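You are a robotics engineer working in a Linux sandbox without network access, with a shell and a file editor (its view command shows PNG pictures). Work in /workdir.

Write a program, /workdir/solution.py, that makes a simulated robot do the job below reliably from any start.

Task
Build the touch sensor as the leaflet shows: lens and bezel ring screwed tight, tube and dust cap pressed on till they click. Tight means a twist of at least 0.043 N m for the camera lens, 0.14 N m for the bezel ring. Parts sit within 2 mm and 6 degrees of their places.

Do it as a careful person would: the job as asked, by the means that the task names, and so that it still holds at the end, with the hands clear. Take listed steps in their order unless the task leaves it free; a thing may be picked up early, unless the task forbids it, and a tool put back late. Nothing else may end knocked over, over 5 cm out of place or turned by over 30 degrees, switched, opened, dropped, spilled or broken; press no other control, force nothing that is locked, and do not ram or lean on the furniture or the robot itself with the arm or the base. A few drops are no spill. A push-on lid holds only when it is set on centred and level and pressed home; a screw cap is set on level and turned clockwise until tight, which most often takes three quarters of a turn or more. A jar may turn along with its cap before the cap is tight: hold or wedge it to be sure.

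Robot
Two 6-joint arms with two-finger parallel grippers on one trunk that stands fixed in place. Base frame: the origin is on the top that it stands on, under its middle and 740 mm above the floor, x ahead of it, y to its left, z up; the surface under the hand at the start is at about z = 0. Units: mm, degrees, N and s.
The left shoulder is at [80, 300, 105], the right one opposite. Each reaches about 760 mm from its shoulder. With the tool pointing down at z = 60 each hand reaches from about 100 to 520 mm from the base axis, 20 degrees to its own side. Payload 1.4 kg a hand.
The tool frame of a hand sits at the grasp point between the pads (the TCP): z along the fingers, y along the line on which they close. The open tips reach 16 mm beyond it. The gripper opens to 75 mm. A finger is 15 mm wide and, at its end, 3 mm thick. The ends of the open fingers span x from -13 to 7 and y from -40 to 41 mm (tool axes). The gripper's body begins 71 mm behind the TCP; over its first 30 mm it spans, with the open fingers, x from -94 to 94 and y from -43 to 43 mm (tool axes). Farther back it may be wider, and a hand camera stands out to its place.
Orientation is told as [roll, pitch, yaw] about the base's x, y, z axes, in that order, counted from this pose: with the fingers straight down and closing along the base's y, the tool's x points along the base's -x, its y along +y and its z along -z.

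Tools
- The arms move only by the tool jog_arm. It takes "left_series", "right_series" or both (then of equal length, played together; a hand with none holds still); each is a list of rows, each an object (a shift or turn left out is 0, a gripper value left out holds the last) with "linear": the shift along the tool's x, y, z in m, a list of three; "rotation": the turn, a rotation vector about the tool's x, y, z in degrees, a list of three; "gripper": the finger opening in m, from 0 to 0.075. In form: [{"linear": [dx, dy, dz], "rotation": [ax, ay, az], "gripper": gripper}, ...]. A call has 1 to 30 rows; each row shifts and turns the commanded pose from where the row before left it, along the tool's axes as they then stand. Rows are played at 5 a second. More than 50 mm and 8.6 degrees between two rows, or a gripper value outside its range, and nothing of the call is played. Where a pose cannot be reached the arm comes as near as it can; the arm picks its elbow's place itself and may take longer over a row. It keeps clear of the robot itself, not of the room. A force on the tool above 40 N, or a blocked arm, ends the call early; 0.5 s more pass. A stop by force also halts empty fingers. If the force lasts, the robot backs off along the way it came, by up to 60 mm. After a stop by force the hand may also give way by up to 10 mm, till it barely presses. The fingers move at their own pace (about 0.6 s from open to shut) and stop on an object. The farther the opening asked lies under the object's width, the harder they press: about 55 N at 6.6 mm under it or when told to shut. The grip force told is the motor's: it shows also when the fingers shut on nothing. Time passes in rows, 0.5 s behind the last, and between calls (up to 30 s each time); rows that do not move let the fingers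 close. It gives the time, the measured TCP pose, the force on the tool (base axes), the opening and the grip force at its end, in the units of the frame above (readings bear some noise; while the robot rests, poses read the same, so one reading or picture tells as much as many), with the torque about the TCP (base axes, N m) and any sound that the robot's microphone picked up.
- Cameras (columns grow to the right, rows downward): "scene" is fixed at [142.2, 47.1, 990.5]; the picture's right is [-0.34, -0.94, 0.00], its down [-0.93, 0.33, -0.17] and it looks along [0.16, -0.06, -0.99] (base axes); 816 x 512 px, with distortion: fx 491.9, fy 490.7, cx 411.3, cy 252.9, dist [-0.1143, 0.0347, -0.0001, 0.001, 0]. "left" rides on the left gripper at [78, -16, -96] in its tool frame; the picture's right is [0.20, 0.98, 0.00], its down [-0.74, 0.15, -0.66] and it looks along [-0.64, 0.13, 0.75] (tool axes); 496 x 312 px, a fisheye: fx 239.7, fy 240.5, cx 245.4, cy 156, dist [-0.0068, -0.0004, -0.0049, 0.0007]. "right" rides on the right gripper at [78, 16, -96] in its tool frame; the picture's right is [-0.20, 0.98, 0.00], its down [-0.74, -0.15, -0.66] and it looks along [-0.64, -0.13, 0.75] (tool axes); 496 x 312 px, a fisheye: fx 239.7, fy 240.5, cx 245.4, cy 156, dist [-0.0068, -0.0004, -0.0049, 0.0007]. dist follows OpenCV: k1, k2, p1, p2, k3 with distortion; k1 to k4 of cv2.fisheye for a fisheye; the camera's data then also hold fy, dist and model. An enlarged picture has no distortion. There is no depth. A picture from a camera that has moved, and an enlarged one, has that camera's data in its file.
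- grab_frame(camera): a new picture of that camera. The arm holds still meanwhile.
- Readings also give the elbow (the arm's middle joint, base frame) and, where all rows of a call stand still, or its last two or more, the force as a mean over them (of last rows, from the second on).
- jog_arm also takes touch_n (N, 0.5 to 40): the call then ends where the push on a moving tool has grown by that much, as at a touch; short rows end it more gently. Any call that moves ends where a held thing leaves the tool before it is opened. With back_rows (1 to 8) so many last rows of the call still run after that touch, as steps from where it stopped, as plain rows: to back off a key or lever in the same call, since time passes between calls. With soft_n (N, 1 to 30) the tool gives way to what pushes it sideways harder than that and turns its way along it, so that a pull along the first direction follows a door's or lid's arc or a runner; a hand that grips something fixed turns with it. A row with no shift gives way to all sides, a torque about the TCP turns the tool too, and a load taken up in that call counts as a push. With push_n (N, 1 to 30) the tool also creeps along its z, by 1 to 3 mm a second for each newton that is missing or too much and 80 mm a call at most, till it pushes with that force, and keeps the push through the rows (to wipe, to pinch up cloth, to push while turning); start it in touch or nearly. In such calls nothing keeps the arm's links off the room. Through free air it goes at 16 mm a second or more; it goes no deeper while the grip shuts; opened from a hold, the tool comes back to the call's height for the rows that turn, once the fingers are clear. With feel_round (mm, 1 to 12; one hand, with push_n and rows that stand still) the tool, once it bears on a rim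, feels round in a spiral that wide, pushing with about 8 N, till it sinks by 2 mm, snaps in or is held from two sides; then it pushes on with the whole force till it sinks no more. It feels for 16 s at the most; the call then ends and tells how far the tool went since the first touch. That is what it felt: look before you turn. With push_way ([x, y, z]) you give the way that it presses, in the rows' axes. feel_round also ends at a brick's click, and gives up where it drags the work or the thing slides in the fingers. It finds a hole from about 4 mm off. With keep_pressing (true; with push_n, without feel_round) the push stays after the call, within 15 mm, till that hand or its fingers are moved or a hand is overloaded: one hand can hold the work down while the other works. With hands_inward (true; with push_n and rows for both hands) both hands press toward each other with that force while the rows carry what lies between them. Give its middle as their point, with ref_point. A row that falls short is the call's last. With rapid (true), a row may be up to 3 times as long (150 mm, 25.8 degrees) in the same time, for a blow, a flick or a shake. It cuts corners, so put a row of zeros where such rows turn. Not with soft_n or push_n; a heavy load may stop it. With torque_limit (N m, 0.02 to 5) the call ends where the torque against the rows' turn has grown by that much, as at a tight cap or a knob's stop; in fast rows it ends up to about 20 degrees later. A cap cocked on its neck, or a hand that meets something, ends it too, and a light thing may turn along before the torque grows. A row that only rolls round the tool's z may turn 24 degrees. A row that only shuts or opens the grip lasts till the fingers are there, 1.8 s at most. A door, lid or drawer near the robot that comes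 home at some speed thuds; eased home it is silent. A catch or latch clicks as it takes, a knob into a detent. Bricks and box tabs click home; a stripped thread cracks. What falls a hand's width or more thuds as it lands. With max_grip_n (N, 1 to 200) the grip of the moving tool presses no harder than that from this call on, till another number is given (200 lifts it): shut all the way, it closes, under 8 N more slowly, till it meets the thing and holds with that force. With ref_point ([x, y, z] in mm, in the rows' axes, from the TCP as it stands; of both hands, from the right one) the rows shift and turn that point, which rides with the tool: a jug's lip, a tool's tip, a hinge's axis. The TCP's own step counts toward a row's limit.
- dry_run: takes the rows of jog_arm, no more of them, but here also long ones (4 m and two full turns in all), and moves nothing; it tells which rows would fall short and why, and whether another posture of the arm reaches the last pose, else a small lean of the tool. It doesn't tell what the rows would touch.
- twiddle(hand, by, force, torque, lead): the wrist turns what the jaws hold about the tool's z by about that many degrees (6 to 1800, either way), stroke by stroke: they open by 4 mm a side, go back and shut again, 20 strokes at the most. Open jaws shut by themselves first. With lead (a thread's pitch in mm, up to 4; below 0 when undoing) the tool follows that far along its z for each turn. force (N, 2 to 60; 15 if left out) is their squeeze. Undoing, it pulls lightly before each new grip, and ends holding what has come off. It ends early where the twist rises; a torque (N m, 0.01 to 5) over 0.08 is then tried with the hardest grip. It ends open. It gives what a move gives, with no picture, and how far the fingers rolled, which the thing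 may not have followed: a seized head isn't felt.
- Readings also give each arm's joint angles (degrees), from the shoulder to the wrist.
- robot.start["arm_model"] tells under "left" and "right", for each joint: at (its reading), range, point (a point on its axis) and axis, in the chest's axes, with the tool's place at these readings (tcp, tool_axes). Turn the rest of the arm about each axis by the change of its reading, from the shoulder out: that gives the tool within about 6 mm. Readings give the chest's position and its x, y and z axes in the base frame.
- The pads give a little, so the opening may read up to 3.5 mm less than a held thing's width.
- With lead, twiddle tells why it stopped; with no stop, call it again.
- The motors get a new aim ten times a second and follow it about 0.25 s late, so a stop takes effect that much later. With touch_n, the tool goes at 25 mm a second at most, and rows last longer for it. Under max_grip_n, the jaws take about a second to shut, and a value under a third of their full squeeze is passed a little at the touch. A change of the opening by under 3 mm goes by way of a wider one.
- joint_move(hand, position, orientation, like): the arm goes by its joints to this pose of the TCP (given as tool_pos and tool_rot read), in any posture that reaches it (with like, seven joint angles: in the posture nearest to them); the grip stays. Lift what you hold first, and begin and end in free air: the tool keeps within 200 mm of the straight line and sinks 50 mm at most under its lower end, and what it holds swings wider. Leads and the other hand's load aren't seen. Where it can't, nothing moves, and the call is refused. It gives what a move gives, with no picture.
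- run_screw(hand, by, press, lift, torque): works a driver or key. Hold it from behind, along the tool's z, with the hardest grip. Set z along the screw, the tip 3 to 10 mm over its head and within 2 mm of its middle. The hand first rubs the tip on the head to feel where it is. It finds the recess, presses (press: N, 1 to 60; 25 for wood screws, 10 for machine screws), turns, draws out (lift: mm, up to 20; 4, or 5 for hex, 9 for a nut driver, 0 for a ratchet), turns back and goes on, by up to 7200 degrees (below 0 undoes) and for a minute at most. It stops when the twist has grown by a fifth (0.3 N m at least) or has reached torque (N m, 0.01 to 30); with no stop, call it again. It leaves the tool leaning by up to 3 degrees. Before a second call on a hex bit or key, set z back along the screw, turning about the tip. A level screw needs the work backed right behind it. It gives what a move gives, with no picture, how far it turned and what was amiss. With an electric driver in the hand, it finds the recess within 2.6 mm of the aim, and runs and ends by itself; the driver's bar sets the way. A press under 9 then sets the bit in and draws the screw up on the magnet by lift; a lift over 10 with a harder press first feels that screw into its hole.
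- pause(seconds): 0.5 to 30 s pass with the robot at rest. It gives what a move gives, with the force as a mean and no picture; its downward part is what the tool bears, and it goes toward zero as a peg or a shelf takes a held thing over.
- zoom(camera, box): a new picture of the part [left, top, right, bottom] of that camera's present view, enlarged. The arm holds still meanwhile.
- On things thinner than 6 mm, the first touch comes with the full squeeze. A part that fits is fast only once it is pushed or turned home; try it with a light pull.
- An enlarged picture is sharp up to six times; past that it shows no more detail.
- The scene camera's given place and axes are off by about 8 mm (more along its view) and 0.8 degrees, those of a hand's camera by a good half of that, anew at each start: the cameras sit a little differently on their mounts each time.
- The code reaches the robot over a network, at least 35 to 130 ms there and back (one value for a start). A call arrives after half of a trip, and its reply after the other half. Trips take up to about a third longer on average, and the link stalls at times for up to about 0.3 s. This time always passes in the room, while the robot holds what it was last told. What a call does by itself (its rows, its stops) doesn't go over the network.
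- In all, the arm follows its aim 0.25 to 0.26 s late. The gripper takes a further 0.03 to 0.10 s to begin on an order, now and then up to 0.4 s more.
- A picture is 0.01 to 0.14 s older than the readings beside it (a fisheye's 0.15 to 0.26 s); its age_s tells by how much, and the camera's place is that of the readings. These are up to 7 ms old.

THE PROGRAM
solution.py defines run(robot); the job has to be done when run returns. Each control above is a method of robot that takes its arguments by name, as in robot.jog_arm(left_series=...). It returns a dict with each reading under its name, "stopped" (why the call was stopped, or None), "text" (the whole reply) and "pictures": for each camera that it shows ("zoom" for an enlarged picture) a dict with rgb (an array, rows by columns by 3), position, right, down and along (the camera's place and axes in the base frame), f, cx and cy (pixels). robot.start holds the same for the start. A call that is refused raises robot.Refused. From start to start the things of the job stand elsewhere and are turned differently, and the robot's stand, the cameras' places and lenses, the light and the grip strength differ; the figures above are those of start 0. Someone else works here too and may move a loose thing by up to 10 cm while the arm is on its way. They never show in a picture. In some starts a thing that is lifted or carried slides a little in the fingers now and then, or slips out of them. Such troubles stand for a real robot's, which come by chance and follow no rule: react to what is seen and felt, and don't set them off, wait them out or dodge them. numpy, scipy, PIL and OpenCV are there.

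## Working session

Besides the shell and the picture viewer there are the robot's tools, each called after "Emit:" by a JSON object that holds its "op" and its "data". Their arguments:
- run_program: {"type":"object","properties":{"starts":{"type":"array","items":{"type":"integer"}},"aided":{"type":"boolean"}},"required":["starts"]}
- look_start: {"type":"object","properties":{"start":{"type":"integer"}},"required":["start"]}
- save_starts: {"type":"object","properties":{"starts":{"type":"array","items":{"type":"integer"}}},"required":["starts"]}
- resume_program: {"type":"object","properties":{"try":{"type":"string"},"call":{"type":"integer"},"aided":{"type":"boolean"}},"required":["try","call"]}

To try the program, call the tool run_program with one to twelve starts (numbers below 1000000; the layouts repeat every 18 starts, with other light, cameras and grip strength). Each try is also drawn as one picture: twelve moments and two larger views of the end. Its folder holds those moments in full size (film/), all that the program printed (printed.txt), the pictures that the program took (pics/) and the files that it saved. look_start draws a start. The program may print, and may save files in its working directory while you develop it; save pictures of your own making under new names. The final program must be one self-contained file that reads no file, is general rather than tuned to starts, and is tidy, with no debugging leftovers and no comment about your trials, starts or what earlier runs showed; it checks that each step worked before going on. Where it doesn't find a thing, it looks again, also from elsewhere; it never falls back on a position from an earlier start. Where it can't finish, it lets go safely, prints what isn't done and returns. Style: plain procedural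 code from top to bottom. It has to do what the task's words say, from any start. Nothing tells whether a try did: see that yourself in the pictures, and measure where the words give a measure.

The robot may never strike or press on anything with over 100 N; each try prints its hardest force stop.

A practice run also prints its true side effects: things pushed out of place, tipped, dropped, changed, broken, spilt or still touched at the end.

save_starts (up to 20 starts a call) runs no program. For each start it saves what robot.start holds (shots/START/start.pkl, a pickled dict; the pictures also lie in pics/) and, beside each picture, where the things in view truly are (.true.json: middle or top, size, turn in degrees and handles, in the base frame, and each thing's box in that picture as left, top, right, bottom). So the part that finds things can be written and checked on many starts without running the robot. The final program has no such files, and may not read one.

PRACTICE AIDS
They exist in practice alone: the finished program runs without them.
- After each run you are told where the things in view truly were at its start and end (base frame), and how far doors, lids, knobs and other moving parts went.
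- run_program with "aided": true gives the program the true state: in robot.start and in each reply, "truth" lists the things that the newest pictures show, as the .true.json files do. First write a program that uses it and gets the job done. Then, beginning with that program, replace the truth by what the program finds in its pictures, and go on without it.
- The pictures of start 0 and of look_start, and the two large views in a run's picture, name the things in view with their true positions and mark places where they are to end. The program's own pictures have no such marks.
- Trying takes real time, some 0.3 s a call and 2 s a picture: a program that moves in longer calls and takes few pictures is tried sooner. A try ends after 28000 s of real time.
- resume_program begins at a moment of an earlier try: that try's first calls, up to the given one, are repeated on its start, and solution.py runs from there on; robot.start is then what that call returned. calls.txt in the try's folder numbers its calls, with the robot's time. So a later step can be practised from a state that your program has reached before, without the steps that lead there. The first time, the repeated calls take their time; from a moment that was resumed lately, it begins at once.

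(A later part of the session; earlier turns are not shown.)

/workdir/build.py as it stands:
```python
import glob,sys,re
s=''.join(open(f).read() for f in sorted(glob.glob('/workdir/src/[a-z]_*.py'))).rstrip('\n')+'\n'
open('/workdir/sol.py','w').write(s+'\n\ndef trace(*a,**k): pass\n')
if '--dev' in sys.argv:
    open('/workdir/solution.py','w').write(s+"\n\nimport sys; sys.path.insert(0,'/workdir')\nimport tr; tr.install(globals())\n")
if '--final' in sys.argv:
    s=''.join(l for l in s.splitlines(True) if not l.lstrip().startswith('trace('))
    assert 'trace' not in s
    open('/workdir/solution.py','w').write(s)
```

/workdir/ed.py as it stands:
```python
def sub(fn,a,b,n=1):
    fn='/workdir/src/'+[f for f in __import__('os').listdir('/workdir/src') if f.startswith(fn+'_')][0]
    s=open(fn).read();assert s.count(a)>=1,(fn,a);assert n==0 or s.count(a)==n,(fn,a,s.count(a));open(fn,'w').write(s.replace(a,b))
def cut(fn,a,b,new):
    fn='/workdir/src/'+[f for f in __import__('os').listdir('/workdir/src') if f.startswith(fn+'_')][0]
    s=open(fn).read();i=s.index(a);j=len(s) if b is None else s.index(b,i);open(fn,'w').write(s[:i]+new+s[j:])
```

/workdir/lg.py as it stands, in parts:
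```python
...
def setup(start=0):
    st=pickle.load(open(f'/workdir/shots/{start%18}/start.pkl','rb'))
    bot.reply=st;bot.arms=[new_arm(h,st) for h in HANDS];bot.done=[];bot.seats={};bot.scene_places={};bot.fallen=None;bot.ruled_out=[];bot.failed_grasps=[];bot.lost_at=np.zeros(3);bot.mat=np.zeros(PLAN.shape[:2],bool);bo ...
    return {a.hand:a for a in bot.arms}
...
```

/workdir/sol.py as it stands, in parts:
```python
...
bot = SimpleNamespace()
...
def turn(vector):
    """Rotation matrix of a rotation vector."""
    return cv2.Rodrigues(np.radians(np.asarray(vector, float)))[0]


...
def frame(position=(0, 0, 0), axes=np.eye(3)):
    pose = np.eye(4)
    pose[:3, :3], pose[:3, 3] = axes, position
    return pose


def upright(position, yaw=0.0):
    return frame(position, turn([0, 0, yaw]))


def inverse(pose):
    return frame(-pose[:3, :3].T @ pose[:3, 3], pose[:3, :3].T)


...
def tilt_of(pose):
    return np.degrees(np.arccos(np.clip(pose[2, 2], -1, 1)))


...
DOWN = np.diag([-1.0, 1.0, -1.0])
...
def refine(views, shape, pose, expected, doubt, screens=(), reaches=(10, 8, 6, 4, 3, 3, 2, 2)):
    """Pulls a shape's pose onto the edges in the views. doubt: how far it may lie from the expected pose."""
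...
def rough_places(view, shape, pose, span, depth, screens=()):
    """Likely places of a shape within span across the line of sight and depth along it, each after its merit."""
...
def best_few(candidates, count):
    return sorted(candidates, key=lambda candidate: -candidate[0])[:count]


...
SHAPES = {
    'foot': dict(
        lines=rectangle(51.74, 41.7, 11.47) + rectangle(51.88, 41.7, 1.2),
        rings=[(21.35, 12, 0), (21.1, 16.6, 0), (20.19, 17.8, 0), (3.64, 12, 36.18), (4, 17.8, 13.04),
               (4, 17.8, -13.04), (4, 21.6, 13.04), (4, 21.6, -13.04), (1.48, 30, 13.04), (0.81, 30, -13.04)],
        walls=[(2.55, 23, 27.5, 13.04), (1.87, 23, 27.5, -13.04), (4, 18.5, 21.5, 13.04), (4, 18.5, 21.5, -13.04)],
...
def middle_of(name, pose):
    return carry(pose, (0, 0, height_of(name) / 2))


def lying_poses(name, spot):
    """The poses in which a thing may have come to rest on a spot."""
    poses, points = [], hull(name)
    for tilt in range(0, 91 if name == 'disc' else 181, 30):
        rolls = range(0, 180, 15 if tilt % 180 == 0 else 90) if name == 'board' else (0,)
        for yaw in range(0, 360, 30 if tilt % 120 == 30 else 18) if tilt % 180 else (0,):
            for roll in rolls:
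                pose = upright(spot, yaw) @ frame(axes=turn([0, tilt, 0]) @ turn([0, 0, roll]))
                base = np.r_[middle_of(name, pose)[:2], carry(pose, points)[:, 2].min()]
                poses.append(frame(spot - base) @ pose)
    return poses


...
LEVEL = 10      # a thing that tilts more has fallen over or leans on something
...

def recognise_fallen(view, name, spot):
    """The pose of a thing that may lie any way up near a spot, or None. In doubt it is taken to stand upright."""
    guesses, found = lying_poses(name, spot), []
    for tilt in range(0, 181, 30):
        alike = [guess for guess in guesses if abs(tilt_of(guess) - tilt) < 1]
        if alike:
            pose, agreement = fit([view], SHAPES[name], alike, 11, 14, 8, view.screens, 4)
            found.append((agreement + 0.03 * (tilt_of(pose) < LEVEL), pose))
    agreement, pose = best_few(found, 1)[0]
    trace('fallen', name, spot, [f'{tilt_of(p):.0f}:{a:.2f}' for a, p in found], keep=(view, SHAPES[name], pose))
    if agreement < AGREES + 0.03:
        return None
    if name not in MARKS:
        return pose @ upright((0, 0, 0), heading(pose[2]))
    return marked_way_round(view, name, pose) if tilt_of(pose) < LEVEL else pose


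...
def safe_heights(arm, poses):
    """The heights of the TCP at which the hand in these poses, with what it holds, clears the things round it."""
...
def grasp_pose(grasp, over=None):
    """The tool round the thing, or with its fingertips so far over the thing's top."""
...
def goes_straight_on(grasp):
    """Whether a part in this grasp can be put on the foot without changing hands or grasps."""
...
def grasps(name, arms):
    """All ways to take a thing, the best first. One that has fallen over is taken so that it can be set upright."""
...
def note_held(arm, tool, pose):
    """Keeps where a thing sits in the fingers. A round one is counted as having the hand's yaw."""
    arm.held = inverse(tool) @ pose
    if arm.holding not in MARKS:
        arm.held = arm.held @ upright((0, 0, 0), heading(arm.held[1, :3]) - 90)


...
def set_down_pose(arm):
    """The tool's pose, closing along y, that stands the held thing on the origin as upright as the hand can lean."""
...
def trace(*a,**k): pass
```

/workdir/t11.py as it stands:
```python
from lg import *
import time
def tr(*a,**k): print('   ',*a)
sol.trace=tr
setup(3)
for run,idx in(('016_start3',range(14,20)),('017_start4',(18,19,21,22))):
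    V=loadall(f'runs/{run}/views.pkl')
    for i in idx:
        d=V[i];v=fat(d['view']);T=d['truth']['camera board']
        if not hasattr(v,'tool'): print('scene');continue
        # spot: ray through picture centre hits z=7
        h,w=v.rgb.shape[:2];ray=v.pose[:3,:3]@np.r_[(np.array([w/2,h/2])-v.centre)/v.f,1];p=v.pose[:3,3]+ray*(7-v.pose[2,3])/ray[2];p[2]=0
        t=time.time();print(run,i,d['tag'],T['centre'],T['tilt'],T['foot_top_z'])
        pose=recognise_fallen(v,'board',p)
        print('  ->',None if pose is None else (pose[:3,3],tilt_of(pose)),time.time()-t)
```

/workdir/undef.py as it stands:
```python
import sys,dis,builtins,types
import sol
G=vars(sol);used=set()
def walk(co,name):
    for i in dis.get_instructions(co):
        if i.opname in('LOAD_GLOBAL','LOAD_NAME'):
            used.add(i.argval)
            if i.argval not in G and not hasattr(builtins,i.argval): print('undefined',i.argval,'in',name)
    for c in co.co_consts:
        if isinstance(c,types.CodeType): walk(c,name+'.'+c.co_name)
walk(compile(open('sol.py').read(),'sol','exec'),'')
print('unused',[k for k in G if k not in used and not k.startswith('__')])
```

View /workdir/pics/m.png

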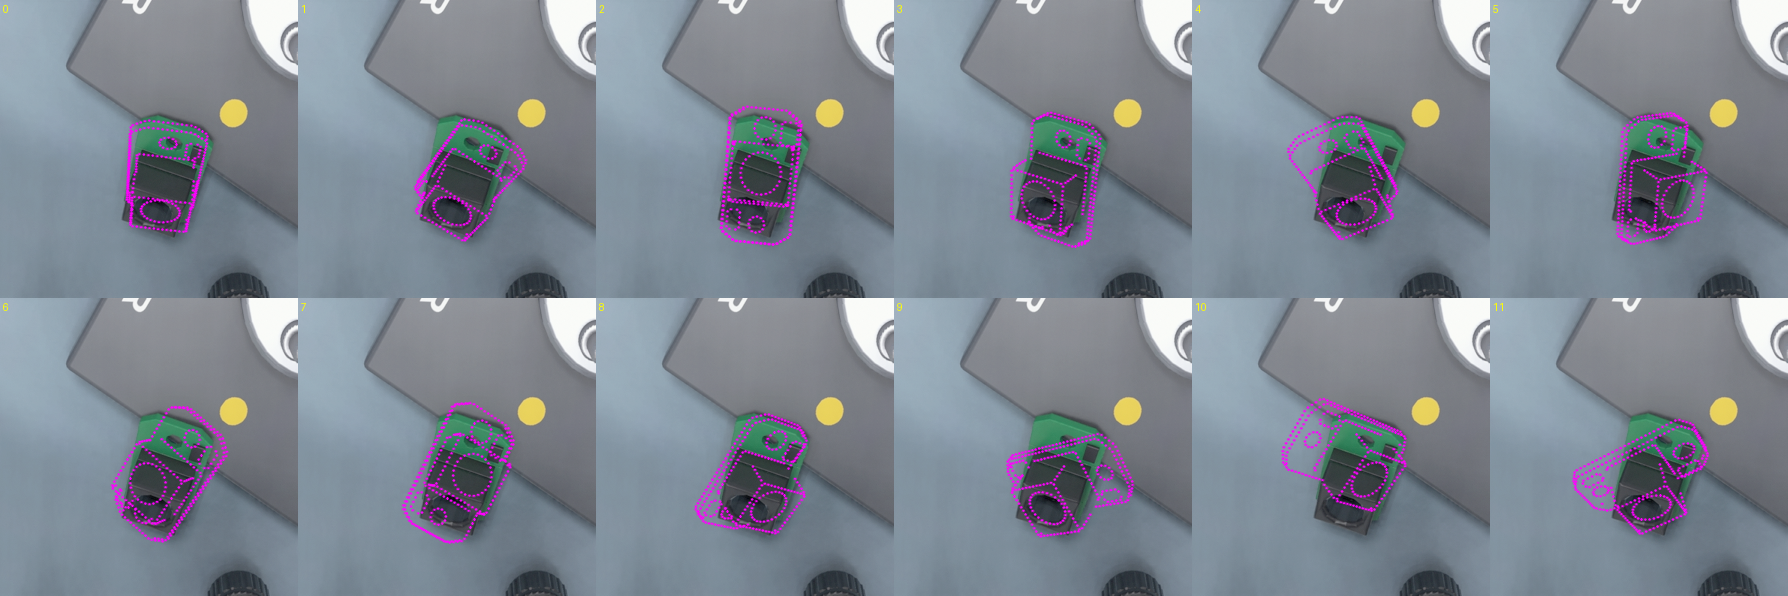

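```bash
cd /workdir && cat > e1.py <<'E'
from ed import *
cut('f','def recognise_fallen','    trace(\'fallen\'','''def jiggled(view, name, pose, angle):
    """The likeliest place of a thing that may be turned from a pose by about this angle round each axis."""
    middle = frame(middle_of(name, pose))
    poses = [middle @ frame(axes=turn(angle * (np.array(steps) - 1))) @ inverse(middle) @ pose
             for steps in np.ndindex(3, 3, 3)]
    return best_few([place for other in poses
                     for place in rough_places(view, SHAPES[name], other, 2, 4, view.screens)], 1)


def recognise_fallen(view, name, spot):
    """The pose of a thing that may lie any way up near a spot, or None. In doubt it is taken to stand upright."""
    guesses, found = lying_poses(name, spot), []
    for tilt in range(0, 181, 30):
        starts = [best for guess in guesses if abs(tilt_of(guess) - tilt) < 1
                  for best in best_few(rough_places(view, SHAPES[name], guess, 11, 0, view.screens), 1)]
        for angle, count in ((10, 3), (5, 2)):
            starts = [best for _, pose in best_few(starts, count) for best in jiggled(view, name, pose, angle)]
        for _, start in starts:
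            pose, agreement = refine([view], SHAPES[name], start, start, [10] * 6, view.screens)
            found.append((agreement + 0.03 * (tilt_of(pose) < LEVEL), pose))
    agreement, pose = max(found, key=lambda pair: pair[0], default=(0, frame()))
''')
sub('d',"for yaw in range(0, 360, 30 if tilt % 120 == 30 else 18) if tilt % 180 else (0,):","for yaw in range(0, 360, 20) if tilt % 180 else (0,):")
E
python3 e1.py && python3 build.py --dev && python3 t11.py
```

```text
016_start3 14 recognise board [310.0, -198.0, 8.0] 180 [0.0, 16.0]
    fallen board [ 309.26 -202.72    0.  ] ['1:0.51', '1:0.49', '11:0.38', '25:0.28', '63:0.20', '55:0.24', '110:0.39', '97:0.24', '133:0.45', '127:0.42', '170:0.57', '149:0.45', '179:0.65', '179:0.69']
  -> (array([ 311.32, -203.48,   15.02]), np.float64(178.5369682344286)) 15.41525936126709
016_start3 15 recognise board [310.0, -198.0, 8.0] 180 [0.0, 16.0]
    fallen board [ 315.95 -204.05    0.  ] ['2:0.50', '4:0.43', '12:0.26', '34:0.25', '54:0.28', '58:0.18', '95:0.26', '99:0.28', '122:0.42', '126:0.40', '169:0.57', '171:0.40', '179:0.67', '179:0.69']
  -> (array([ 311.84, -203.21,   14.8 ]), np.float64(178.81614493775658)) 17.492098569869995
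016_start3 16 recognise board [310.0, -198.0, 8.0] 180 [0.0, 16.0]
    fallen board [ 318.53 -203.59    0.  ] ['4:0.38', '24:0.25', '13:0.24', '21:0.23', '76:0.33', '49:0.24', '91:0.26', '93:0.29', '122:0.42', '117:0.42', '168:0.54', '163:0.33', '179:0.66', '179:0.68']
  -> (array([ 311.76, -202.95,   15.06]), np.float64(179.03986517585733)) 19.892934799194336
016_start3 17 recognise board [310.0, -198.0, 8.0] 180 [0.0, 16.0]
    fallen board [ 313.57 -203.28    0.  ] ['1:0.52', '5:0.42', '31:0.33', '11:0.39', '62:0.32', '62:0.25', '106:0.36', '88:0.43', '121:0.41', '122:0.41', '170:0.61', '170:0.50', '179:0.69', '179:0.74']
  -> (array([ 312.49, -203.69,   15.22]), np.float64(179.04397940046601)) 13.821528434753418
016_start3 18 recognise board [310.0, -198.0, 8.0] 180 [0.0, 16.0]
    fallen board [ 319.83 -203.98    0.  ] ['4:0.42', '4:0.45', '12:0.38', '14:0.23', '66:0.32', '64:0.23', '107:0.42', '104:0.34', '109:0.40', '116:0.38', '167:0.52', '167:0.41', '179:0.66', '179:0.67']
  -> (array([ 313.04, -204.18,   14.53]), np.float64(179.14476287025943)) 17.591799020767212
016_start3 19 recognise board [310.0, -198.0, 8.0] 180 [0.0, 16.0]
    fallen board [ 323.46 -204.45    0.  ] ['10:0.27', '5:0.37', '16:0.31', '15:0.23', '71:0.25', '45:0.23', '101:0.40', '97:0.39', '136:0.25', '115:0.32', '165:0.44', '163:0.37', '179:0.58', '179:0.57']
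  -> (array([ 312.77, -204.33,   15.06]), np.float64(179.32395181922882)) 19.636114597320557
017_start4 18 recognise board [200.0, 81.0, 15.0] 25 [-1.0, 31.0]
    fallen board [194.4  75.5   0. ] ['15:0.46', '18:0.52', '25:0.67', '25:0.67', '55:0.43', '67:0.29', '81:0.45', '99:0.30', '120:0.38', '120:0.38', '158:0.60', '161:0.35', '169:0.39', '169:0.40']
  -> (array([196.85,  82.85,   8.68]), np.float64(25.01852613344195)) 15.787984132766724
017_start4 19 recognise board [200.0, 81.0, 15.0] 25 [-1.0, 31.0]
    fallen board [197.01  81.78   0.  ] ['18:0.51', '18:0.52', '25:0.66', '25:0.50', '38:0.47', '57:0.32', '83:0.44', '108:0.33', '119:0.39', '119:0.39', '166:0.40', '159:0.35', '166:0.45', '167:0.37']
  -> (array([196.94,  82.78,   8.92]), np.float64(25.125689874375798)) 16.980153799057007
017_start4 21 recognise board [200.0, 81.0, 15.0] 25 [-1.0, 31.0]
    fallen board [195.35  76.2    0.  ] ['12:0.47', '18:0.51', '25:0.66', '25:0.32', '68:0.27', '61:0.41', '80:0.44', '102:0.28', '120:0.36', '120:0.36', '140:0.36', '156:0.51', '168:0.45', '168:0.39']
  -> (array([196.99,  82.86,   8.92]), np.float64(25.132883833685543)) 14.821960210800171
017_start4 22 recognise board [200.0, 81.0, 15.0] 25 [-1.0, 31.0]
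    fallen board [196.72  81.77   0.  ] ['17:0.51', '17:0.50', '25:0.66', '18:0.38', '61:0.40', '63:0.26', '81:0.30', '97:0.33', '122:0.40', '118:0.39', '161:0.45', '159:0.34', '166:0.44', '167:0.42']
  -> (array([197.24,  83.03,   8.78]), np.float64(25.16467935942012)) 14.633477210998535
```

```bash
cd /workdir && cat > t13.py <<'E'
from lg import *
import time
A=setup(3);bot.mat[:]=True
bot.places['foot']=upright((297,-57,0),20)
for name in ('board','lens','tube','ring','dome','cap'):
  for tilt in (0,25,60,90,180):
    P=[p for p in lying_poses(name,np.array([300.,-200,0])) if abs(tilt_of(p)-(30 if tilt==25 else tilt))<1]
    bot.places[name]=P[min(3,len(P)-1)];t=time.time()
    G=grasps(name,bot.arms);g=G[0];tool=grasp_pose(g);arm=g.arm
    arm.holding,arm.width=name,g.width;note_held(arm,tool,bot.places[name])
    s=set_down_pose(arm)
    print(name,tilt,len(G),arm.hand,'twist',round(g.twist),'lean',g.lean,'tool',tool[:3,3],'over',grasp_pose(g,10)[2,3].round(1),'sd tilt',tilt_of(s@arm.held).round(),'tool tilt',tilt_of(s@frame(axes=DOWN)).round(),s[:3,3],'safe',safe_heights(arm,[tool]),goes_straight_on(g),round(time.time()-t,1))
    arm.holding=None
  del bot.places[name]
E
python3 t13.py
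```

```text
board 0 30 right twist 22 lean 0 tool [ 300.  -200.    22.5] over 42.0 sd tilt 0.0 tool tilt 0.0 [ 0.   0.  22.5] safe [60.5] True 0.2
board 25 21 right twist -3 lean -28.0 tool [ 305.15 -198.13   22.04] over 48.8 sd tilt 0.0 tool tilt 2.0 [-0.31 -0.   19.49] safe [60.04] False 0.2
board 60 21 right twist -3 lean -42.0 tool [ 299.96 -200.01   18.07] over 48.3 sd tilt 0.0 tool tilt 18.0 [-4.71 -0.   16.76] safe [58.73] False 0.2
board 90 21 right twist -3 lean -42.0 tool [ 299.08 -200.33   18.07] over 45.6 sd tilt 6.0 tool tilt 42.0 [-8.13  0.   15.24] safe [60.07] False 0.2
board 180 42 right twist 22 lean 42.0 tool [ 295.74 -204.26   21.69] over 41.2 sd tilt 96.0 tool tilt 42.0 [12.98 -0.   16.75] safe [69.69] False 0.3
lens 0 150 right twist 0 lean 0 tool [ 300.  -200.    26.5] over 46.0 sd tilt 0.0 tool tilt 0.0 [ 0.   0.  26.5] safe [64.5] True 0.9
lens 25 14 right twist 38 lean -14.0 tool [ 302.21 -196.17   23.38] over 50.0 sd tilt 0.0 tool tilt 16.0 [-2.48 -0.   23.15] safe [61.46] False 0.1
lens 60 14 right twist 39 lean -14.0 tool [ 303.04 -194.74   20.82] over 49.7 sd tilt 4.0 tool tilt 42.0 [-5.71 -0.   21.15] safe [61.66] False 0.1
lens 90 14 right twist 39 lean -14.0 tool [ 303.34 -194.22   19.36] over 46.9 sd tilt 34.0 tool tilt 42.0 [-4.   -0.   21.44] safe [65.39] False 0.1
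lens 180 210 right twist 3 lean -42.0 tool [ 305.44 -197.42   18.07] over 45.6 sd tilt 96.0 tool tilt 42.0 [-7.4  0.  17.7] safe [74.07] False 1.2
tube 0 150 right twist 0 lean 0 tool [ 300. -200.   42.] over 74.0 sd tilt 0.0 tool tilt 0.0 [ 0.  0. 42.] safe [106.] True 0.8
tube 25 14 right twist 39 lean -28.0 tool [ 303.61 -193.74   45.68] over 91.8 sd tilt 0.0 tool tilt 2.0 [-0.31 -0.   38.99] safe [121.43] False 0.1
tube 60 14 right twist 40 lean -28.0 tool [ 304.71 -191.84   43.69] over 92.0 sd tilt 0.0 tool tilt 32.0 [-4.77 -0.   37.63] safe [128.44] False 0.1
tube 90 14 right twist 41 lean -28.0 tool [ 305.11 -191.14   32.25] over 75.3 sd tilt 20.0 tool tilt 42.0 [-3.97 -0.   42.92] safe [120.55] False 0.1
tube 180 210 right twist 3 lean -42.0 tool [ 305.44 -197.42   24.69] over 73.6 sd tilt 96.0 tool tilt 42.0 [-0.06  0.   32.63] safe [136.69] False 1.1
ring 0 150 right twist 0 lean 0 tool [ 300. -200.   23.] over 40.0 sd tilt 0.0 tool tilt 0.0 [ 0.  0. 23.] safe [61.] True 0.9
ring 25 14 right twist 38 lean -28.0 tool [ 303.11 -194.61   26.93] over 60.3 sd tilt 0.0 tool tilt 2.0 [-0.31 -0.   19.99] safe [66.39] False 0.2
ring 60 14 right twist 38 lean -28.0 tool [ 303.84 -193.34   31.99] over 73.3 sd tilt 0.0 tool tilt 32.0 [-4.77 -0.   18.63] safe [80.53] False 0.2
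ring 90 14 right twist 38 lean -28.0 tool [ 304.11 -192.88   32.42] over 75.6 sd tilt 20.0 tool tilt 42.0 [-4.65 -0.   23.28] safe [86.89] False 0.2
ring 180 210 right twist 3 lean -42.0 tool [ 305.44 -197.42   18.07] over 39.6 sd tilt 96.0 tool tilt 42.0 [-10.38  -0.    32.19] safe [62.07] False 1.4
dome 0 150 right twist 0 lean 0 tool [ 300. -200.   19.] over 48.0 sd tilt 0.0 tool tilt 0.0 [ 0.  0. 19.] safe [57.] True 1.2
dome 25 14 right twist 38 lean -28.0 tool [ 301.11 -198.07   24.57] over 59.2 sd tilt 0.0 tool tilt 2.0 [-0.31 -0.   16.16] safe [73.14] False 0.2
dome 60 14 right twist 39 lean -28.0 tool [ 300.38 -199.34   29.9 ] over 68.0 sd tilt 0.0 tool tilt 32.0 [-4.77 -0.   16.22] safe [86.35] False 0.2
dome 90 14 right twist 39 lean -28.0 tool [ 300.11 -199.8    29.34] over 69.5 sd tilt 20.0 tool tilt 42.0 [-7.39 -0.   20.44] safe [88.73] False 0.2
dome 180 210 right twist 3 lean -42.0 tool [ 305.44 -197.42   21.69] over 47.6 sd tilt 96.0 tool tilt 42.0 [-10.     0.    28.14] safe [81.69] False 1.4
cap 0 150 right twist 0 lean 0 tool [ 300. -200.   23.] over 47.0 sd tilt 0.0 tool tilt 0.0 [ 0.  0. 23.] safe [61.] True 0.8
cap 25 14 right twist 38 lean -28.0 tool [ 302.24 -196.12   31.23] over 71.9 sd tilt 0.0 tool tilt 2.0 [-0.31 -0.   19.99] safe [81.99] False 0.1
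cap 60 14 right twist 39 lean -28.0 tool [ 302.33 -195.97   37.51] over 84.6 sd tilt 0.0 tool tilt 32.0 [-4.77 -0.   18.63] safe [98.58] False 0.1
cap 90 14 right twist 39 lean -28.0 tool [ 302.36 -195.91   35.87] over 82.5 sd tilt 20.0 tool tilt 42.0 [-5.85 -0.   26.36] safe [100.79] False 0.1
cap 180 210 right twist 3 lean -42.0 tool [ 305.44 -197.42   18.07] over 46.6 sd tilt 96.0 tool tilt 42.0 [-6.9   0.   35.47] safe [76.07] False 1.2
```

```bash
cd /workdir && echo '{"164,-70":["board","board","lens","board"],"228,28":["lens","tube","lens","board"],"209,67":["tube","ring","dome","cap","disc"]}' > mode.json && python3 build.py --dev && python3 undef.py
```

```text
unused ['run']
```

Emit:
{"op": "run_program", "data": {"starts": [0,1,2,5,6,7,10,11,13,14,16,17], "aided": true}}

```text
start 0: the program ran to its end; ended at 990 s after 675 calls; force stops 0; side effects: none; picture: runs/018_start0/film.png
truly, at the start (base frame, mm): sensor foot middle [358.0, -3.0, 15.0], turned -7.0 degrees; camera board middle [309.0, 174.0, 8.0], turned -80.0 degrees; light ring middle [304.0, 269.0, 7.0], turned 170.0 degrees; acrylic disc middle [236.0, 30.0, 7.0], turned 119.0 degrees; gel dome middle [285.0, -178.0, 11.0], turned 111.0 degrees; camera lens middle [112.0, 124.0, 10.0], turned -34.0 degrees; sensor tube middle [372.0, 90.0, 24.0], turned 102.0 degrees; bezel ring middle [463.0, -118.0, 17.0], turned 176.0 degrees; dust cap middle [256.0, -365.0, 11.0], turned 76.0 degrees; lens holder middle [255.0, 205.0, 6.0], turned -90.0 degrees; first sensor tote middle [560.0, 460.0, 38.0], turned -90.0 degrees; second sensor tote middle [560.0, -460.0, 38.0], turned -90.0 degrees; leaflet middle [634.0, -14.0, 133.0], turned -85.0 degrees
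truly, at the end (base frame, mm): sensor foot middle [170.0, -48.0, 15.0], turned 4.0 degrees; camera board middle [170.0, -48.0, 30.0], turned 4.0 degrees; light ring middle [170.0, -48.0, 62.0], turned 86.0 degrees; sensor tube middle [170.0, -48.0, 36.0], turned 63.0 degrees; bezel ring middle [170.0, -48.0, 70.0], turned -125.0 degrees; dust cap middle [170.0, -48.0, 89.0], turned 163.0 degrees; lens holder middle [255.0, 205.0, 6.0], turned -90.0 degrees; second sensor tote middle [560.0, -460.0, 38.0], turned -90.0 degrees; first sensor tote middle [560.0, 460.0, 38.0], turned -90.0 degrees
990 The touch sensor is built.

start 1: the program ran to its end; ended at 965 s after 520 calls; force stops 0; side effects: none; picture: runs/018_start1/film.png
truly, at the start (base frame, mm): sensor foot middle [164.0, -70.0, 15.0], turned -134.0 degrees; camera board middle [303.0, 352.0, 8.0], turned -121.0 degrees; light ring middle [309.0, 225.0, 7.0], turned -128.0 degrees; acrylic disc middle [306.0, -8.0, 7.0], turned -71.0 degrees; gel dome middle [250.0, -306.0, 11.0], turned 85.0 degrees; camera lens middle [305.0, 415.0, 10.0], turned -16.0 degrees; sensor tube middle [278.0, 120.0, 24.0], turned -171.0 degrees; bezel ring middle [393.0, 95.0, 17.0], turned -177.0 degrees; dust cap middle [313.0, -110.0, 11.0], turned 97.0 degrees; second sensor tote middle [510.0, -410.0, 38.0], turned -90.0 degrees; lens holder middle [205.0, 255.0, 6.0], turned -90.0 degrees; first sensor tote middle [510.0, 510.0, 38.0], turned -90.0 degrees; leaflet middle [571.0, 17.0, 133.0], turned -85.0 degrees
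truly, at the end (base frame, mm): sensor foot middle [164.0, -70.0, 15.0], turned -134.0 degrees; camera board middle [226.0, 513.0, 8.0], turned 7.0 degrees; light ring middle [309.0, 225.0, 7.0], turned -128.0 degrees; acrylic disc middle [306.0, -8.0, 7.0], turned -71.0 degrees; gel dome middle [250.0, -306.0, 11.0], turned 85.0 degrees; camera lens middle [178.0, 95.0, 10.0], turned -95.0 degrees; sensor tube middle [287.0, 113.0, 24.0], turned -166.0 degrees; bezel ring middle [393.0, 95.0, 17.0], turned -177.0 degrees; dust cap middle [313.0, -110.0, 11.0], turned 97.0 degrees; lens holder middle [205.0, 255.0, 6.0], turned -90.0 degrees; first sensor tote middle [510.0, 510.0, 38.0], turned -90.0 degrees; second sensor tote middle [510.0, -410.0, 38.0], turned -90.0 degrees
135 board the board is not where it was
353 board the board is not where it was
402 board the board is not where it was
459 board the board is not where it was
477 setup the board is not where it was
529 board the board is not where it was
696 lens the lens is not where it was
730 lens the lens is not where it was
784 lens the lens is not where it was
812 lens the lens is not where it was
874 lens the lens is not where it was
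904 lens the lens is not where it was
950 lens the lens is not where it was

start 2: the program ran to its end; ended at 984 s after 686 calls; force stops 0; side effects: none; picture: runs/018_start2/film.png
truly, at the start (base frame, mm): sensor foot middle [279.0, -73.0, 15.0], turned 133.0 degrees; camera board middle [355.0, 224.0, 8.0], turned 32.0 degrees; light ring middle [80.0, 119.0, 7.0], turned -59.0 degrees; acrylic disc middle [332.0, 125.0, 7.0], turned -43.0 degrees; gel dome middle [242.0, -243.0, 11.0], turned -15.0 degrees; camera lens middle [271.0, 155.0, 10.0], turned 154.0 degrees; sensor tube middle [152.0, -138.0, 24.0], turned 105.0 degrees; bezel ring middle [197.0, 68.0, 17.0], turned -1.0 degrees; dust cap middle [231.0, -431.0, 11.0], turned 1.0 degrees; first sensor tote middle [510.0, 410.0, 38.0], turned -90.0 degrees; lens holder middle [205.0, 155.0, 6.0], turned -90.0 degrees; second sensor tote middle [510.0, -510.0, 38.0], turned -90.0 degrees; leaflet middle [522.0, -32.0, 133.0], turned -91.0 degrees
truly, at the end (base frame, mm): sensor foot middle [280.0, -72.0, 15.0], turned 128.0 degrees; camera board middle [280.0, -73.0, 30.0], turned 128.0 degrees; light ring middle [280.0, -72.0, 62.0], turned -105.0 degrees; acrylic disc middle [280.0, -72.0, 71.0], turned 53.0 degrees; gel dome middle [280.0, -72.0, 83.0], turned 8.0 degrees; camera lens middle [280.0, -73.0, 41.0], turned -118.0 degrees; sensor tube middle [280.0, -72.0, 36.0], turned 87.0 degrees; bezel ring middle [280.0, -72.0, 70.0], turned -30.0 degrees; dust cap middle [280.0, -72.0, 89.0], turned 95.0 degrees; second sensor tote middle [510.0, -510.0, 38.0], turned -90.0 degrees; lens holder middle [205.0, 155.0, 6.0], turned -90.0 degrees; first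 sensor tote middle [510.0, 410.0, 38.0], turned -90.0 degrees
984 The touch sensor is built.

start 5: the program ran to its end; ended at 1208 s after 914 calls; force stops 0; side effects: none; picture: runs/018_start5/film.png
truly, at the start (base frame, mm): sensor foot middle [423.0, -143.0, 15.0], turned -8.0 degrees; camera board middle [201.0, 247.0, 8.0], turned 125.0 degrees; light ring middle [419.0, 41.0, 7.0], turned 89.0 degrees; acrylic disc middle [314.0, -307.0, 7.0], turned 48.0 degrees; gel dome middle [129.0, -6.0, 11.0], turned -73.0 degrees; camera lens middle [287.0, 23.0, 10.0], turned 87.0 degrees; sensor tube middle [221.0, 120.0, 24.0], turned 71.0 degrees; bezel ring middle [94.0, -110.0, 17.0], turned 99.0 degrees; dust cap middle [297.0, -172.0, 11.0], turned -8.0 degrees; lens holder middle [255.0, 205.0, 6.0], turned -90.0 degrees; first sensor tote middle [560.0, 460.0, 38.0], turned -90.0 degrees; second sensor tote middle [560.0, -460.0, 38.0], turned -90.0 degrees; leaflet middle [654.0, -36.0, 133.0], turned -92.0 degrees
truly, at the end (base frame, mm): sensor foot middle [230.0, -52.0, 15.0], turned 18.0 degrees; light ring middle [230.0, -52.0, 62.0], turned 61.0 degrees; acrylic disc middle [230.0, -52.0, 71.0], turned 105.0 degrees; gel dome middle [230.0, -52.0, 83.0], turned -110.0 degrees; camera lens middle [230.0, -52.0, 41.0], turned 89.0 degrees; sensor tube middle [230.0, -52.0, 36.0], turned 51.0 degrees; bezel ring middle [230.0, -52.0, 70.0], turned 75.0 degrees; dust cap middle [230.0, -52.0, 89.0], turned 19.0 degrees; lens holder middle [255.0, 205.0, 6.0], turned -90.0 degrees; second sensor tote middle [560.0, -460.0, 38.0], turned -90.0 degrees; first sensor tote middle [560.0, 460.0, 38.0], turned -90.0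 degrees
85 board: a move fell short
86 board: a move fell short
687 ring: the ring does not go on
1208 The touch sensor is built.

start 6: the program ran to its end; ended at 751 s after 458 calls; force stops 0; side effects: none; picture: runs/018_start6/film.png
truly, at the start (base frame, mm): sensor foot middle [228.0, 28.0, 15.0], turned 104.0 degrees; camera board middle [268.0, 204.0, 8.0], turned 98.0 degrees; light ring middle [159.0, 183.0, 7.0], turned 59.0 degrees; acrylic disc middle [327.0, 133.0, 7.0], turned -17.0 degrees; gel dome middle [433.0, -25.0, 11.0], turned -92.0 degrees; camera lens middle [377.0, 291.0, 10.0], turned -94.0 degrees; sensor tube middle [340.0, 48.0, 24.0], turned -104.0 degrees; bezel ring middle [299.0, -164.0, 17.0], turned -103.0 degrees; dust cap middle [287.0, -261.0, 11.0], turned -16.0 degrees; lens holder middle [255.0, 305.0, 6.0], turned -90.0 degrees; second sensor tote middle [560.0, -360.0, 38.0], turned -90.0 degrees; leaflet middle [601.0, 39.0, 133.0], turned -95.0 degrees; first sensor tote middle [560.0, 560.0, 38.0], turned -90.0 degrees
truly, at the end (base frame, mm): sensor foot middle [228.0, 28.0, 15.0], turned 104.0 degrees; camera board middle [268.0, 204.0, 8.0], turned 98.0 degrees; light ring middle [159.0, 183.0, 7.0], turned 59.0 degrees; acrylic disc middle [311.0, 144.0, 7.0], turned -18.0 degrees; gel dome middle [433.0, -25.0, 11.0], turned -92.0 degrees; camera lens middle [419.0, 189.0, 10.0], turned 162.0 degrees; sensor tube middle [375.0, 300.0, 25.0], turned 162.0 degrees; bezel ring middle [299.0, -164.0, 17.0], turned -103.0 degrees; dust cap middle [287.0, -261.0, 11.0], turned -16.0 degrees; lens holder middle [255.0, 305.0, 6.0], turned -90.0 degrees; first sensor tote middle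 [560.0, 560.0, 38.0], turned -90.0 degrees
177 tube the tube is not where it was
214 tube the tube is not where it was
252 tube the tube is not where it was
273 tube the tube is not where it was
350 tube the tube is not where it was
388 tube the tube is not where it was
427 tube the tube is not where it was
449 setup the lens is not where it was
498 lens the lens is no longer where it was seen
546 lens the lens is no longer where it was seen
582 lens the lens is no longer where it was seen
596 lens the lens is not where it was
650 setup the fingers missed the board
704 board the fingers do not get round the board

start 7: the program ran to its end; ended at 795 s after 493 calls; force stops 0; side effects: none; picture: runs/018_start7/film.png
truly, at the start (base frame, mm): sensor foot middle [228.0, 92.0, 15.0], turned 178.0 degrees; camera board middle [208.0, -312.0, 8.0], turned -152.0 degrees; light ring middle [235.0, -179.0, 7.0], turned -20.0 degrees; acrylic disc middle [328.0, 16.0, 7.0], turned -91.0 degrees; gel dome middle [65.0, 164.0, 11.0], turned -4.0 degrees; camera lens middle [94.0, 95.0, 10.0], turned -33.0 degrees; sensor tube middle [8.0, -99.0, 24.0], turned 69.0 degrees; bezel ring middle [-39.0, 198.0, 17.0], turned -19.0 degrees; dust cap middle [284.0, 196.0, 11.0], turned -131.0 degrees; lens holder middle [145.0, -105.0, 6.0], turned 90.0 degrees
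truly, at the end (base frame, mm): sensor foot middle [228.0, 92.0, 15.0], turned 178.0 degrees; camera board middle [228.0, 92.0, 30.0], turned 178.0 degrees; light ring middle [235.0, -179.0, 7.0], turned -20.0 degrees; acrylic disc middle [328.0, 16.0, 7.0], turned -91.0 degrees; gel dome middle [65.0, 164.0, 11.0], turned -4.0 degrees; camera lens middle [228.0, 92.0, 41.0], turned -4.0 degrees; sensor tube middle [-27.0, -161.0, 24.0], turned 79.0 degrees; bezel ring middle [-39.0, 198.0, 17.0], turned -19.0 degrees; dust cap middle [284.0, 196.0, 11.0], turned -131.0 degrees; second sensor tote middle [-160.0, 560.0, 38.0], turned 90.0 degrees; first sensor tote middle [-160.0, -360.0, 38.0], turned 90.0 degrees; lens holder middle [145.0, -105.0, 6.0], turned 90.0 degrees
45 board: a move fell short
90 board: the fingers do not get round the board
183 board: the board does not sit right
521 tube: the tube is not where it was
587 tube: no hand can get to the tube
587 tube: no hand can get to the tube
587 tube: no hand can get to the tube
587 tube: no hand can get to the tube
587 tube: no hand can get to the tube
587 tube: no hand can get to the tube
587 tube: no hand can get to the tube
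587 tube: no hand can get to the tube
587 tube: no hand can get to the tube
587 tube: no hand can get to the tube
587 tube: no hand can get to the tube
587 tube: no hand can get to the tube
587 tube: no hand can get to the tube
587 Not done: tube, ring, disc, dome, bezel, cap

start 10: the program crashed; ended at 697 s after 438 calls; force stops 1, the hardest at 40 N; side effects: none; picture: runs/018_start10/film.png
truly, at the start (base frame, mm): sensor foot middle [209.0, 67.0, 15.0], turned -171.0 degrees; camera board middle [436.0, -53.0, 8.0], turned -37.0 degrees; light ring middle [346.0, 412.0, 7.0], turned 71.0 degrees; acrylic disc middle [290.0, 245.0, 7.0], turned 112.0 degrees; gel dome middle [149.0, -66.0, 11.0], turned -82.0 degrees; camera lens middle [315.0, 156.0, 10.0], turned 40.0 degrees; sensor tube middle [382.0, 66.0, 24.0], turned -150.0 degrees; bezel ring middle [198.0, -172.0, 17.0], turned -163.0 degrees; dust cap middle [282.0, -51.0, 11.0], turned -55.0 degrees; lens holder middle [255.0, 305.0, 6.0], turned -90.0 degrees; second sensor tote middle [560.0, -360.0, 38.0], turned -90.0 degrees; leaflet middle [587.0, 42.0, 133.0], turned -95.0 degrees; first sensor tote middle [560.0, 560.0, 38.0], turned -90.0 degrees
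truly, at the end (base frame, mm): sensor foot middle [209.0, 67.0, 15.0], turned -171.0 degrees; camera board middle [436.0, -53.0, 8.0], turned -37.0 degrees; light ring middle [407.0, 224.0, 7.0], turned 35.0 degrees; acrylic disc middle [327.0, 388.0, 7.0], turned -72.0 degrees; gel dome middle [319.0, 439.0, 11.0], turned -66.0 degrees; camera lens middle [315.0, 156.0, 10.0], turned 40.0 degrees; sensor tube middle [432.0, 364.0, 24.0], turned 136.0 degrees; bezel ring middle [198.0, -172.0, 17.0], turned -163.0 degrees; dust cap middle [378.0, 95.0, 11.0], turned -111.0 degrees; lens holder middle [255.0, 305.0, 6.0], turned -90.0 degrees; first sensor tote middle [560.0, 560.0, 38.0], turned -90.0 degrees
142 setup stopped in row 30 (left hand): the force on the tool passed its limit at 40 N (the readings are from after the stop); the commanded pose is now the measured one
264 dome the dome is no longer where it was seen
382 dome the dome is not where it was
489 dome the fingers do not get round the dome
502 dome the dome is not where it was
570 dome the fingers missed the dome
684 disc a pose is out of reach
686 disc a pose is out of reach
688 disc a pose is out of reach
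690 disc a pose is out of reach
691 disc a pose is out of reach
693 disc a pose is out of reach
695 disc a pose is out of reach
Traceback (most recent call last):
  File "/workdir/tr.py", line 57, in run
    import xp;xp.run(G,robot,mode[key],st,int(time.time()*1000)%100000)
              ~~~~~~^^^^^^^^^^^^^^^^^^^^^^^^^^^^^^^^^^^^^^^^^^^^^^^^^^^
  File "/workdir/xp.py", line 47, in run
    free_hands();make_way_for()
    ~~~~~~~~~~^^
  File "solution.py", line 1761, in free_hands
    glide(arm, raised(here, max(0, safe_heights(arm, [here])[0] - here[2, 3])), pace=12)
    ~~~~~^^^^^^^^^^^^^^^^^^^^^^^^^^^^^^^^^^^^^^^^^^^^^^^^^^^^^^^^^^^^^^^^^^^^^^^^^^^^^^^
  File "solution.py", line 299, in glide
    follow(arm, with_lead(arm, postures(arm, [nudged(here, step * share) for share in eased(count)])), rest)
                               ~~~~~~~~^^^^^^^^^^^^^^^^^^^^^^^^^^^^^^^^^^^^^^^^^^^^^^^^^^^^^^^^^^^^^
  File "solution.py", line 289, in postures
    raise Trouble('a pose is out of reach')
<run_path>.Trouble: a pose is out of reach

start 11: the program ran to its end; ended at 1085 s after 828 calls; force stops 0; side effects: none; picture: runs/018_start11/film.png
truly, at the start (base frame, mm): sensor foot middle [428.0, 105.0, 15.0], turned 125.0 degrees; camera board middle [152.0, 147.0, 8.0], turned 162.0 degrees; light ring middle [392.0, 316.0, 7.0], turned 146.0 degrees; acrylic disc middle [176.0, 69.0, 7.0], turned 21.0 degrees; gel dome middle [196.0, -85.0, 11.0], turned 89.0 degrees; camera lens middle [252.0, 486.0, 10.0], turned 60.0 degrees; sensor tube middle [260.0, 155.0, 24.0], turned 92.0 degrees; bezel ring middle [431.0, -136.0, 17.0], turned -69.0 degrees; dust cap middle [220.0, -204.0, 11.0], turned 66.0 degrees; lens holder middle [255.0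, 305.0, 6.0], turned -90.0 degrees; second sensor tote middle [560.0, -360.0, 38.0], turned -90.0 degrees; leaflet middle [611.0, 52.0, 133.0], turned -89.0 degrees; first sensor tote middle [560.0, 560.0, 38.0], turned -90.0 degrees
truly, at the end (base frame, mm): sensor foot middle [355.0, 206.0, 15.0], turned 97.0 degrees; gel dome middle [355.0, 206.0, 83.0], turned 134.0 degrees; sensor tube middle [355.0, 206.0, 36.0], turned 103.0 degrees; bezel ring middle [355.0, 206.0, 70.0], turned 59.0 degrees; dust cap middle [355.0, 206.0, 89.0], turned 153.0 degrees; lens holder middle [255.0, 305.0, 6.0], turned -90.0 degrees; grease tin middle [255.0, -945.0, 18.0], turned -80.0 degrees
745 bezel: the foot is no longer where it was seen
1085 The touch sensor is built.

start 13: the program ran to its end; ended at 1069 s after 783 calls; force stops 0; side effects: none; picture: runs/018_start13/film.png
truly, at the start (base frame, mm): sensor foot middle [379.0, -6.0, 15.0], turned -36.0 degrees; camera board middle [330.0, 162.0, 8.0], turned -107.0 degrees; light ring middle [117.0, 128.0, 7.0], turned 119.0 degrees; acrylic disc middle [254.0, -279.0, 7.0], turned 69.0 degrees; gel dome middle [255.0, -32.0, 11.0], turned 12.0 degrees; camera lens middle [172.0, -192.0, 10.0], turned 108.0 degrees; sensor tube middle [400.0, 155.0, 24.0], turned 85.0 degrees; bezel ring middle [379.0, -175.0, 17.0], turned -48.0 degrees; dust cap middle [368.0, -285.0, 11.0], turned -48.0 degrees; first sensor tote middle [560.0, 360.0, 38.0], turned -90.0 degrees; lens holder middle [255.0, 105.0, 6.0], turned -90.0 degrees; leaflet middle [594.0, -27.0, 133.0], turned -95.0 degrees; second sensor tote middle [560.0, -560.0, 38.0], turned -90.0 degrees
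truly, at the end (base frame, mm): sensor foot middle [167.0, 29.0, 15.0], turned -10.0 degrees; light ring middle [167.0, 29.0, 62.0], turned 124.0 degrees; acrylic disc middle [167.0, 29.0, 71.0], turned 140.0 degrees; gel dome middle [167.0, 29.0, 83.0], turned 60.0 degrees; camera lens middle [168.0, 29.0, 41.0], turned 161.0 degrees; sensor tube middle [167.0, 29.0, 36.0], turned 30.0 degrees; bezel ring middle [167.0, 29.0, 70.0], turned 3.0 degrees; dust cap middle [167.0, 29.0, 89.0], turned 12.0 degrees; second sensor tote middle [560.0, -560.0, 38.0], turned -90.0 degrees
981 cap: the cap has slipped out
1069 The touch sensor is built.

start 14: the program ran to its end; ended at 986 s after 681 calls; force stops 0; side effects: none; picture: runs/018_start14/film.png
truly, at the start (base frame, mm): sensor foot middle [420.0, 18.0, 15.0], turned -176.0 degrees; camera board middle [319.0, 11.0, 8.0], turned -111.0 degrees; light ring middle [272.0, 356.0, 7.0], turned 22.0 degrees; acrylic disc middle [132.0, -97.0, 7.0], turned 148.0 degrees; gel dome middle [297.0, -147.0, 11.0], turned -124.0 degrees; camera lens middle [261.0, 25.0, 10.0], turned 115.0 degrees; sensor tube middle [171.0, 52.0, 24.0], turned -113.0 degrees; bezel ring middle [204.0, -304.0, 17.0], turned 104.0 degrees; dust cap middle [319.0, -66.0, 11.0], turned -86.0 degrees; lens holder middle [255.0, 205.0, 6.0], turned -90.0 degrees; first sensor tote middle [560.0, 460.0, 38.0], turned -90.0 degrees; second sensor tote middle [560.0, -460.0, 38.0], turned -90.0 degrees; leaflet middle [633.0, 7.0, 133.0], turned -95.0 degrees
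truly, at the end (base frame, mm): sensor foot middle [211.0, -42.0, 15.0], turned -165.0 degrees; camera board middle [211.0, -42.0, 30.0], turned -165.0 degrees; light ring middle [211.0, -42.0, 62.0], turned -67.0 degrees; sensor tube middle [211.0, -42.0, 36.0], turned -135.0 degrees; bezel ring middle [211.0, -42.0, 70.0], turned 173.0 degrees; dust cap middle [211.0, -42.0, 89.0], turned -77.0 degrees; lens holder middle [255.0, 205.0, 6.0], turned -90.0 degrees; second sensor tote middle [560.0, -460.0, 38.0], turned -90.0 degrees; first sensor tote middle [560.0, 460.0, 38.0], turned -90.0 degrees
986 The touch sensor is built.

start 16: the program ran to its end; ended at 330 s after 597 calls; force stops 0; side effects: none; picture: runs/018_start16/film.png
truly, at the start (base frame, mm): sensor foot middle [268.0, 55.0, 15.0], turned 12.0 degrees; camera board middle [131.0, 354.0, 8.0], turned 26.0 degrees; light ring middle [382.0, 351.0, 7.0], turned 50.0 degrees; acrylic disc middle [158.0, 112.0, 7.0], turned -51.0 degrees; gel dome middle [156.0, -36.0, 11.0], turned 86.0 degrees; camera lens middle [188.0, 329.0, 10.0], turned -112.0 degrees; sensor tube middle [293.0, 215.0, 24.0], turned 67.0 degrees; bezel ring middle [230.0, -74.0, 17.0], turned 176.0 degrees; dust cap middle [187.0, -194.0, 11.0], turned 137.0 degrees; lens holder middle [255.0, 305.0, 6.0], turned -90.0 degrees; second sensor tote middle [560.0, -360.0, 38.0], turned -90.0 degrees; leaflet middle [563.0, 128.0, 133.0], turned -94.0 degrees; first sensor tote middle [560.0, 560.0, 38.0], turned -90.0 degrees
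truly, at the end (base frame, mm): sensor foot middle [268.0, 55.0, 15.0], turned 12.0 degrees; camera board middle [131.0, 354.0, 8.0], turned 26.0 degrees; light ring middle [382.0, 351.0, 7.0], turned 50.0 degrees; acrylic disc middle [158.0, 112.0, 7.0], turned -51.0 degrees; gel dome middle [156.0, -36.0, 11.0], turned 86.0 degrees; camera lens middle [188.0, 329.0, 10.0], turned -112.0 degrees; sensor tube middle [293.0, 215.0, 24.0], turned 67.0 degrees; bezel ring middle [230.0, -74.0, 17.0], turned 176.0 degrees; dust cap middle [187.0, -194.0, 11.0], turned 137.0 degrees; lens holder middle [255.0, 305.0, 6.0], turned -90.0 degrees; first sensor tote middle [560.0, 560.0, 38.0], turned -90.0 degrees; grease tin middle [255.0, -945.0, 18.0], turned -80.0 degrees
109 board: no hand can get to the board
109 board: no hand can get to the board
109 board: no hand can get to the board
109 board: no hand can get to the board
109 board: no hand can get to the board
109 board: no hand can get to the board
109 board: no hand can get to the board
109 board: no hand can get to the board
109 board: no hand can get to the board
109 board: no hand can get to the board
109 board: no hand can get to the board
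109 board: no hand can get to the board
109 board: no hand can get to the board
109 board: no hand can get to the board
109 Not done: board, lens, tube, ring, disc, dome, bezel, cap

start 17: the program ran to its end; ended at 424 s after 527 calls; force stops 0; side effects: none; picture: runs/018_start17/film.png
truly, at the start (base frame, mm): sensor foot middle [236.0, -153.0, 15.0], turned -80.0 degrees; light ring middle [170.0, 224.0, 7.0], turned -169.0 degrees; acrylic disc middle [282.0, -307.0, 7.0], turned -57.0 degrees; gel dome middle [158.0, -425.0, 11.0], turned -168.0 degrees; camera lens middle [160.0, -2.0, 10.0], turned -153.0 degrees; sensor tube middle [23.0, -154.0, 24.0], turned -162.0 degrees; bezel ring middle [289.0, -457.0, 17.0], turned 50.0 degrees; dust cap middle [361.0, -73.0, 11.0], turned 42.0 degrees; first sensor tote middle [510.0, 310.0, 38.0], turned -90.0 degrees; leaflet middle [592.0, -233.0, 133.0], turned -89.0 degrees; lens holder middle [205.0, 55.0, 6.0], turned -90.0 degrees; second sensor tote middle [510.0, -610.0, 38.0], turned -90.0 degrees
truly, at the end (base frame, mm): sensor foot middle [236.0, -153.0, 15.0], turned -80.0 degrees; camera board middle [159.0, -286.0, 8.0], turned 102.0 degrees; light ring middle [170.0, 224.0, 7.0], turned -169.0 degrees; acrylic disc middle [282.0, -307.0, 7.0], turned -57.0 degrees; gel dome middle [158.0, -425.0, 11.0], turned -168.0 degrees; camera lens middle [160.0, -2.0, 10.0], turned -153.0 degrees; sensor tube middle [23.0, -154.0, 24.0], turned -162.0 degrees; bezel ring middle [289.0, -457.0, 17.0], turned 50.0 degrees; dust cap middle [361.0, -73.0, 11.0], turned 42.0 degrees; second sensor tote middle [510.0, -610.0, 38.0], turned -90.0 degrees; first sensor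 tote middle [510.0, 310.0, 38.0], turned -90.0 degrees
105 board: no hand can get to the board
128 board: no hand can get to the board
150 board: no hand can get to the board
172 board: no hand can get to the board
195 board: no hand can get to the board
218 board: no hand can get to the board
240 board: no hand can get to the board
263 board: no hand can get to the board
284 board: no hand can get to the board
306 board: no hand can get to the board
328 board: no hand can get to the board
351 board: no hand can get to the board
373 board: no hand can get to the board
396 board: no hand can get to the board
424 Not done: board, lens, tube, ring, disc, dome, bezel, cap
```

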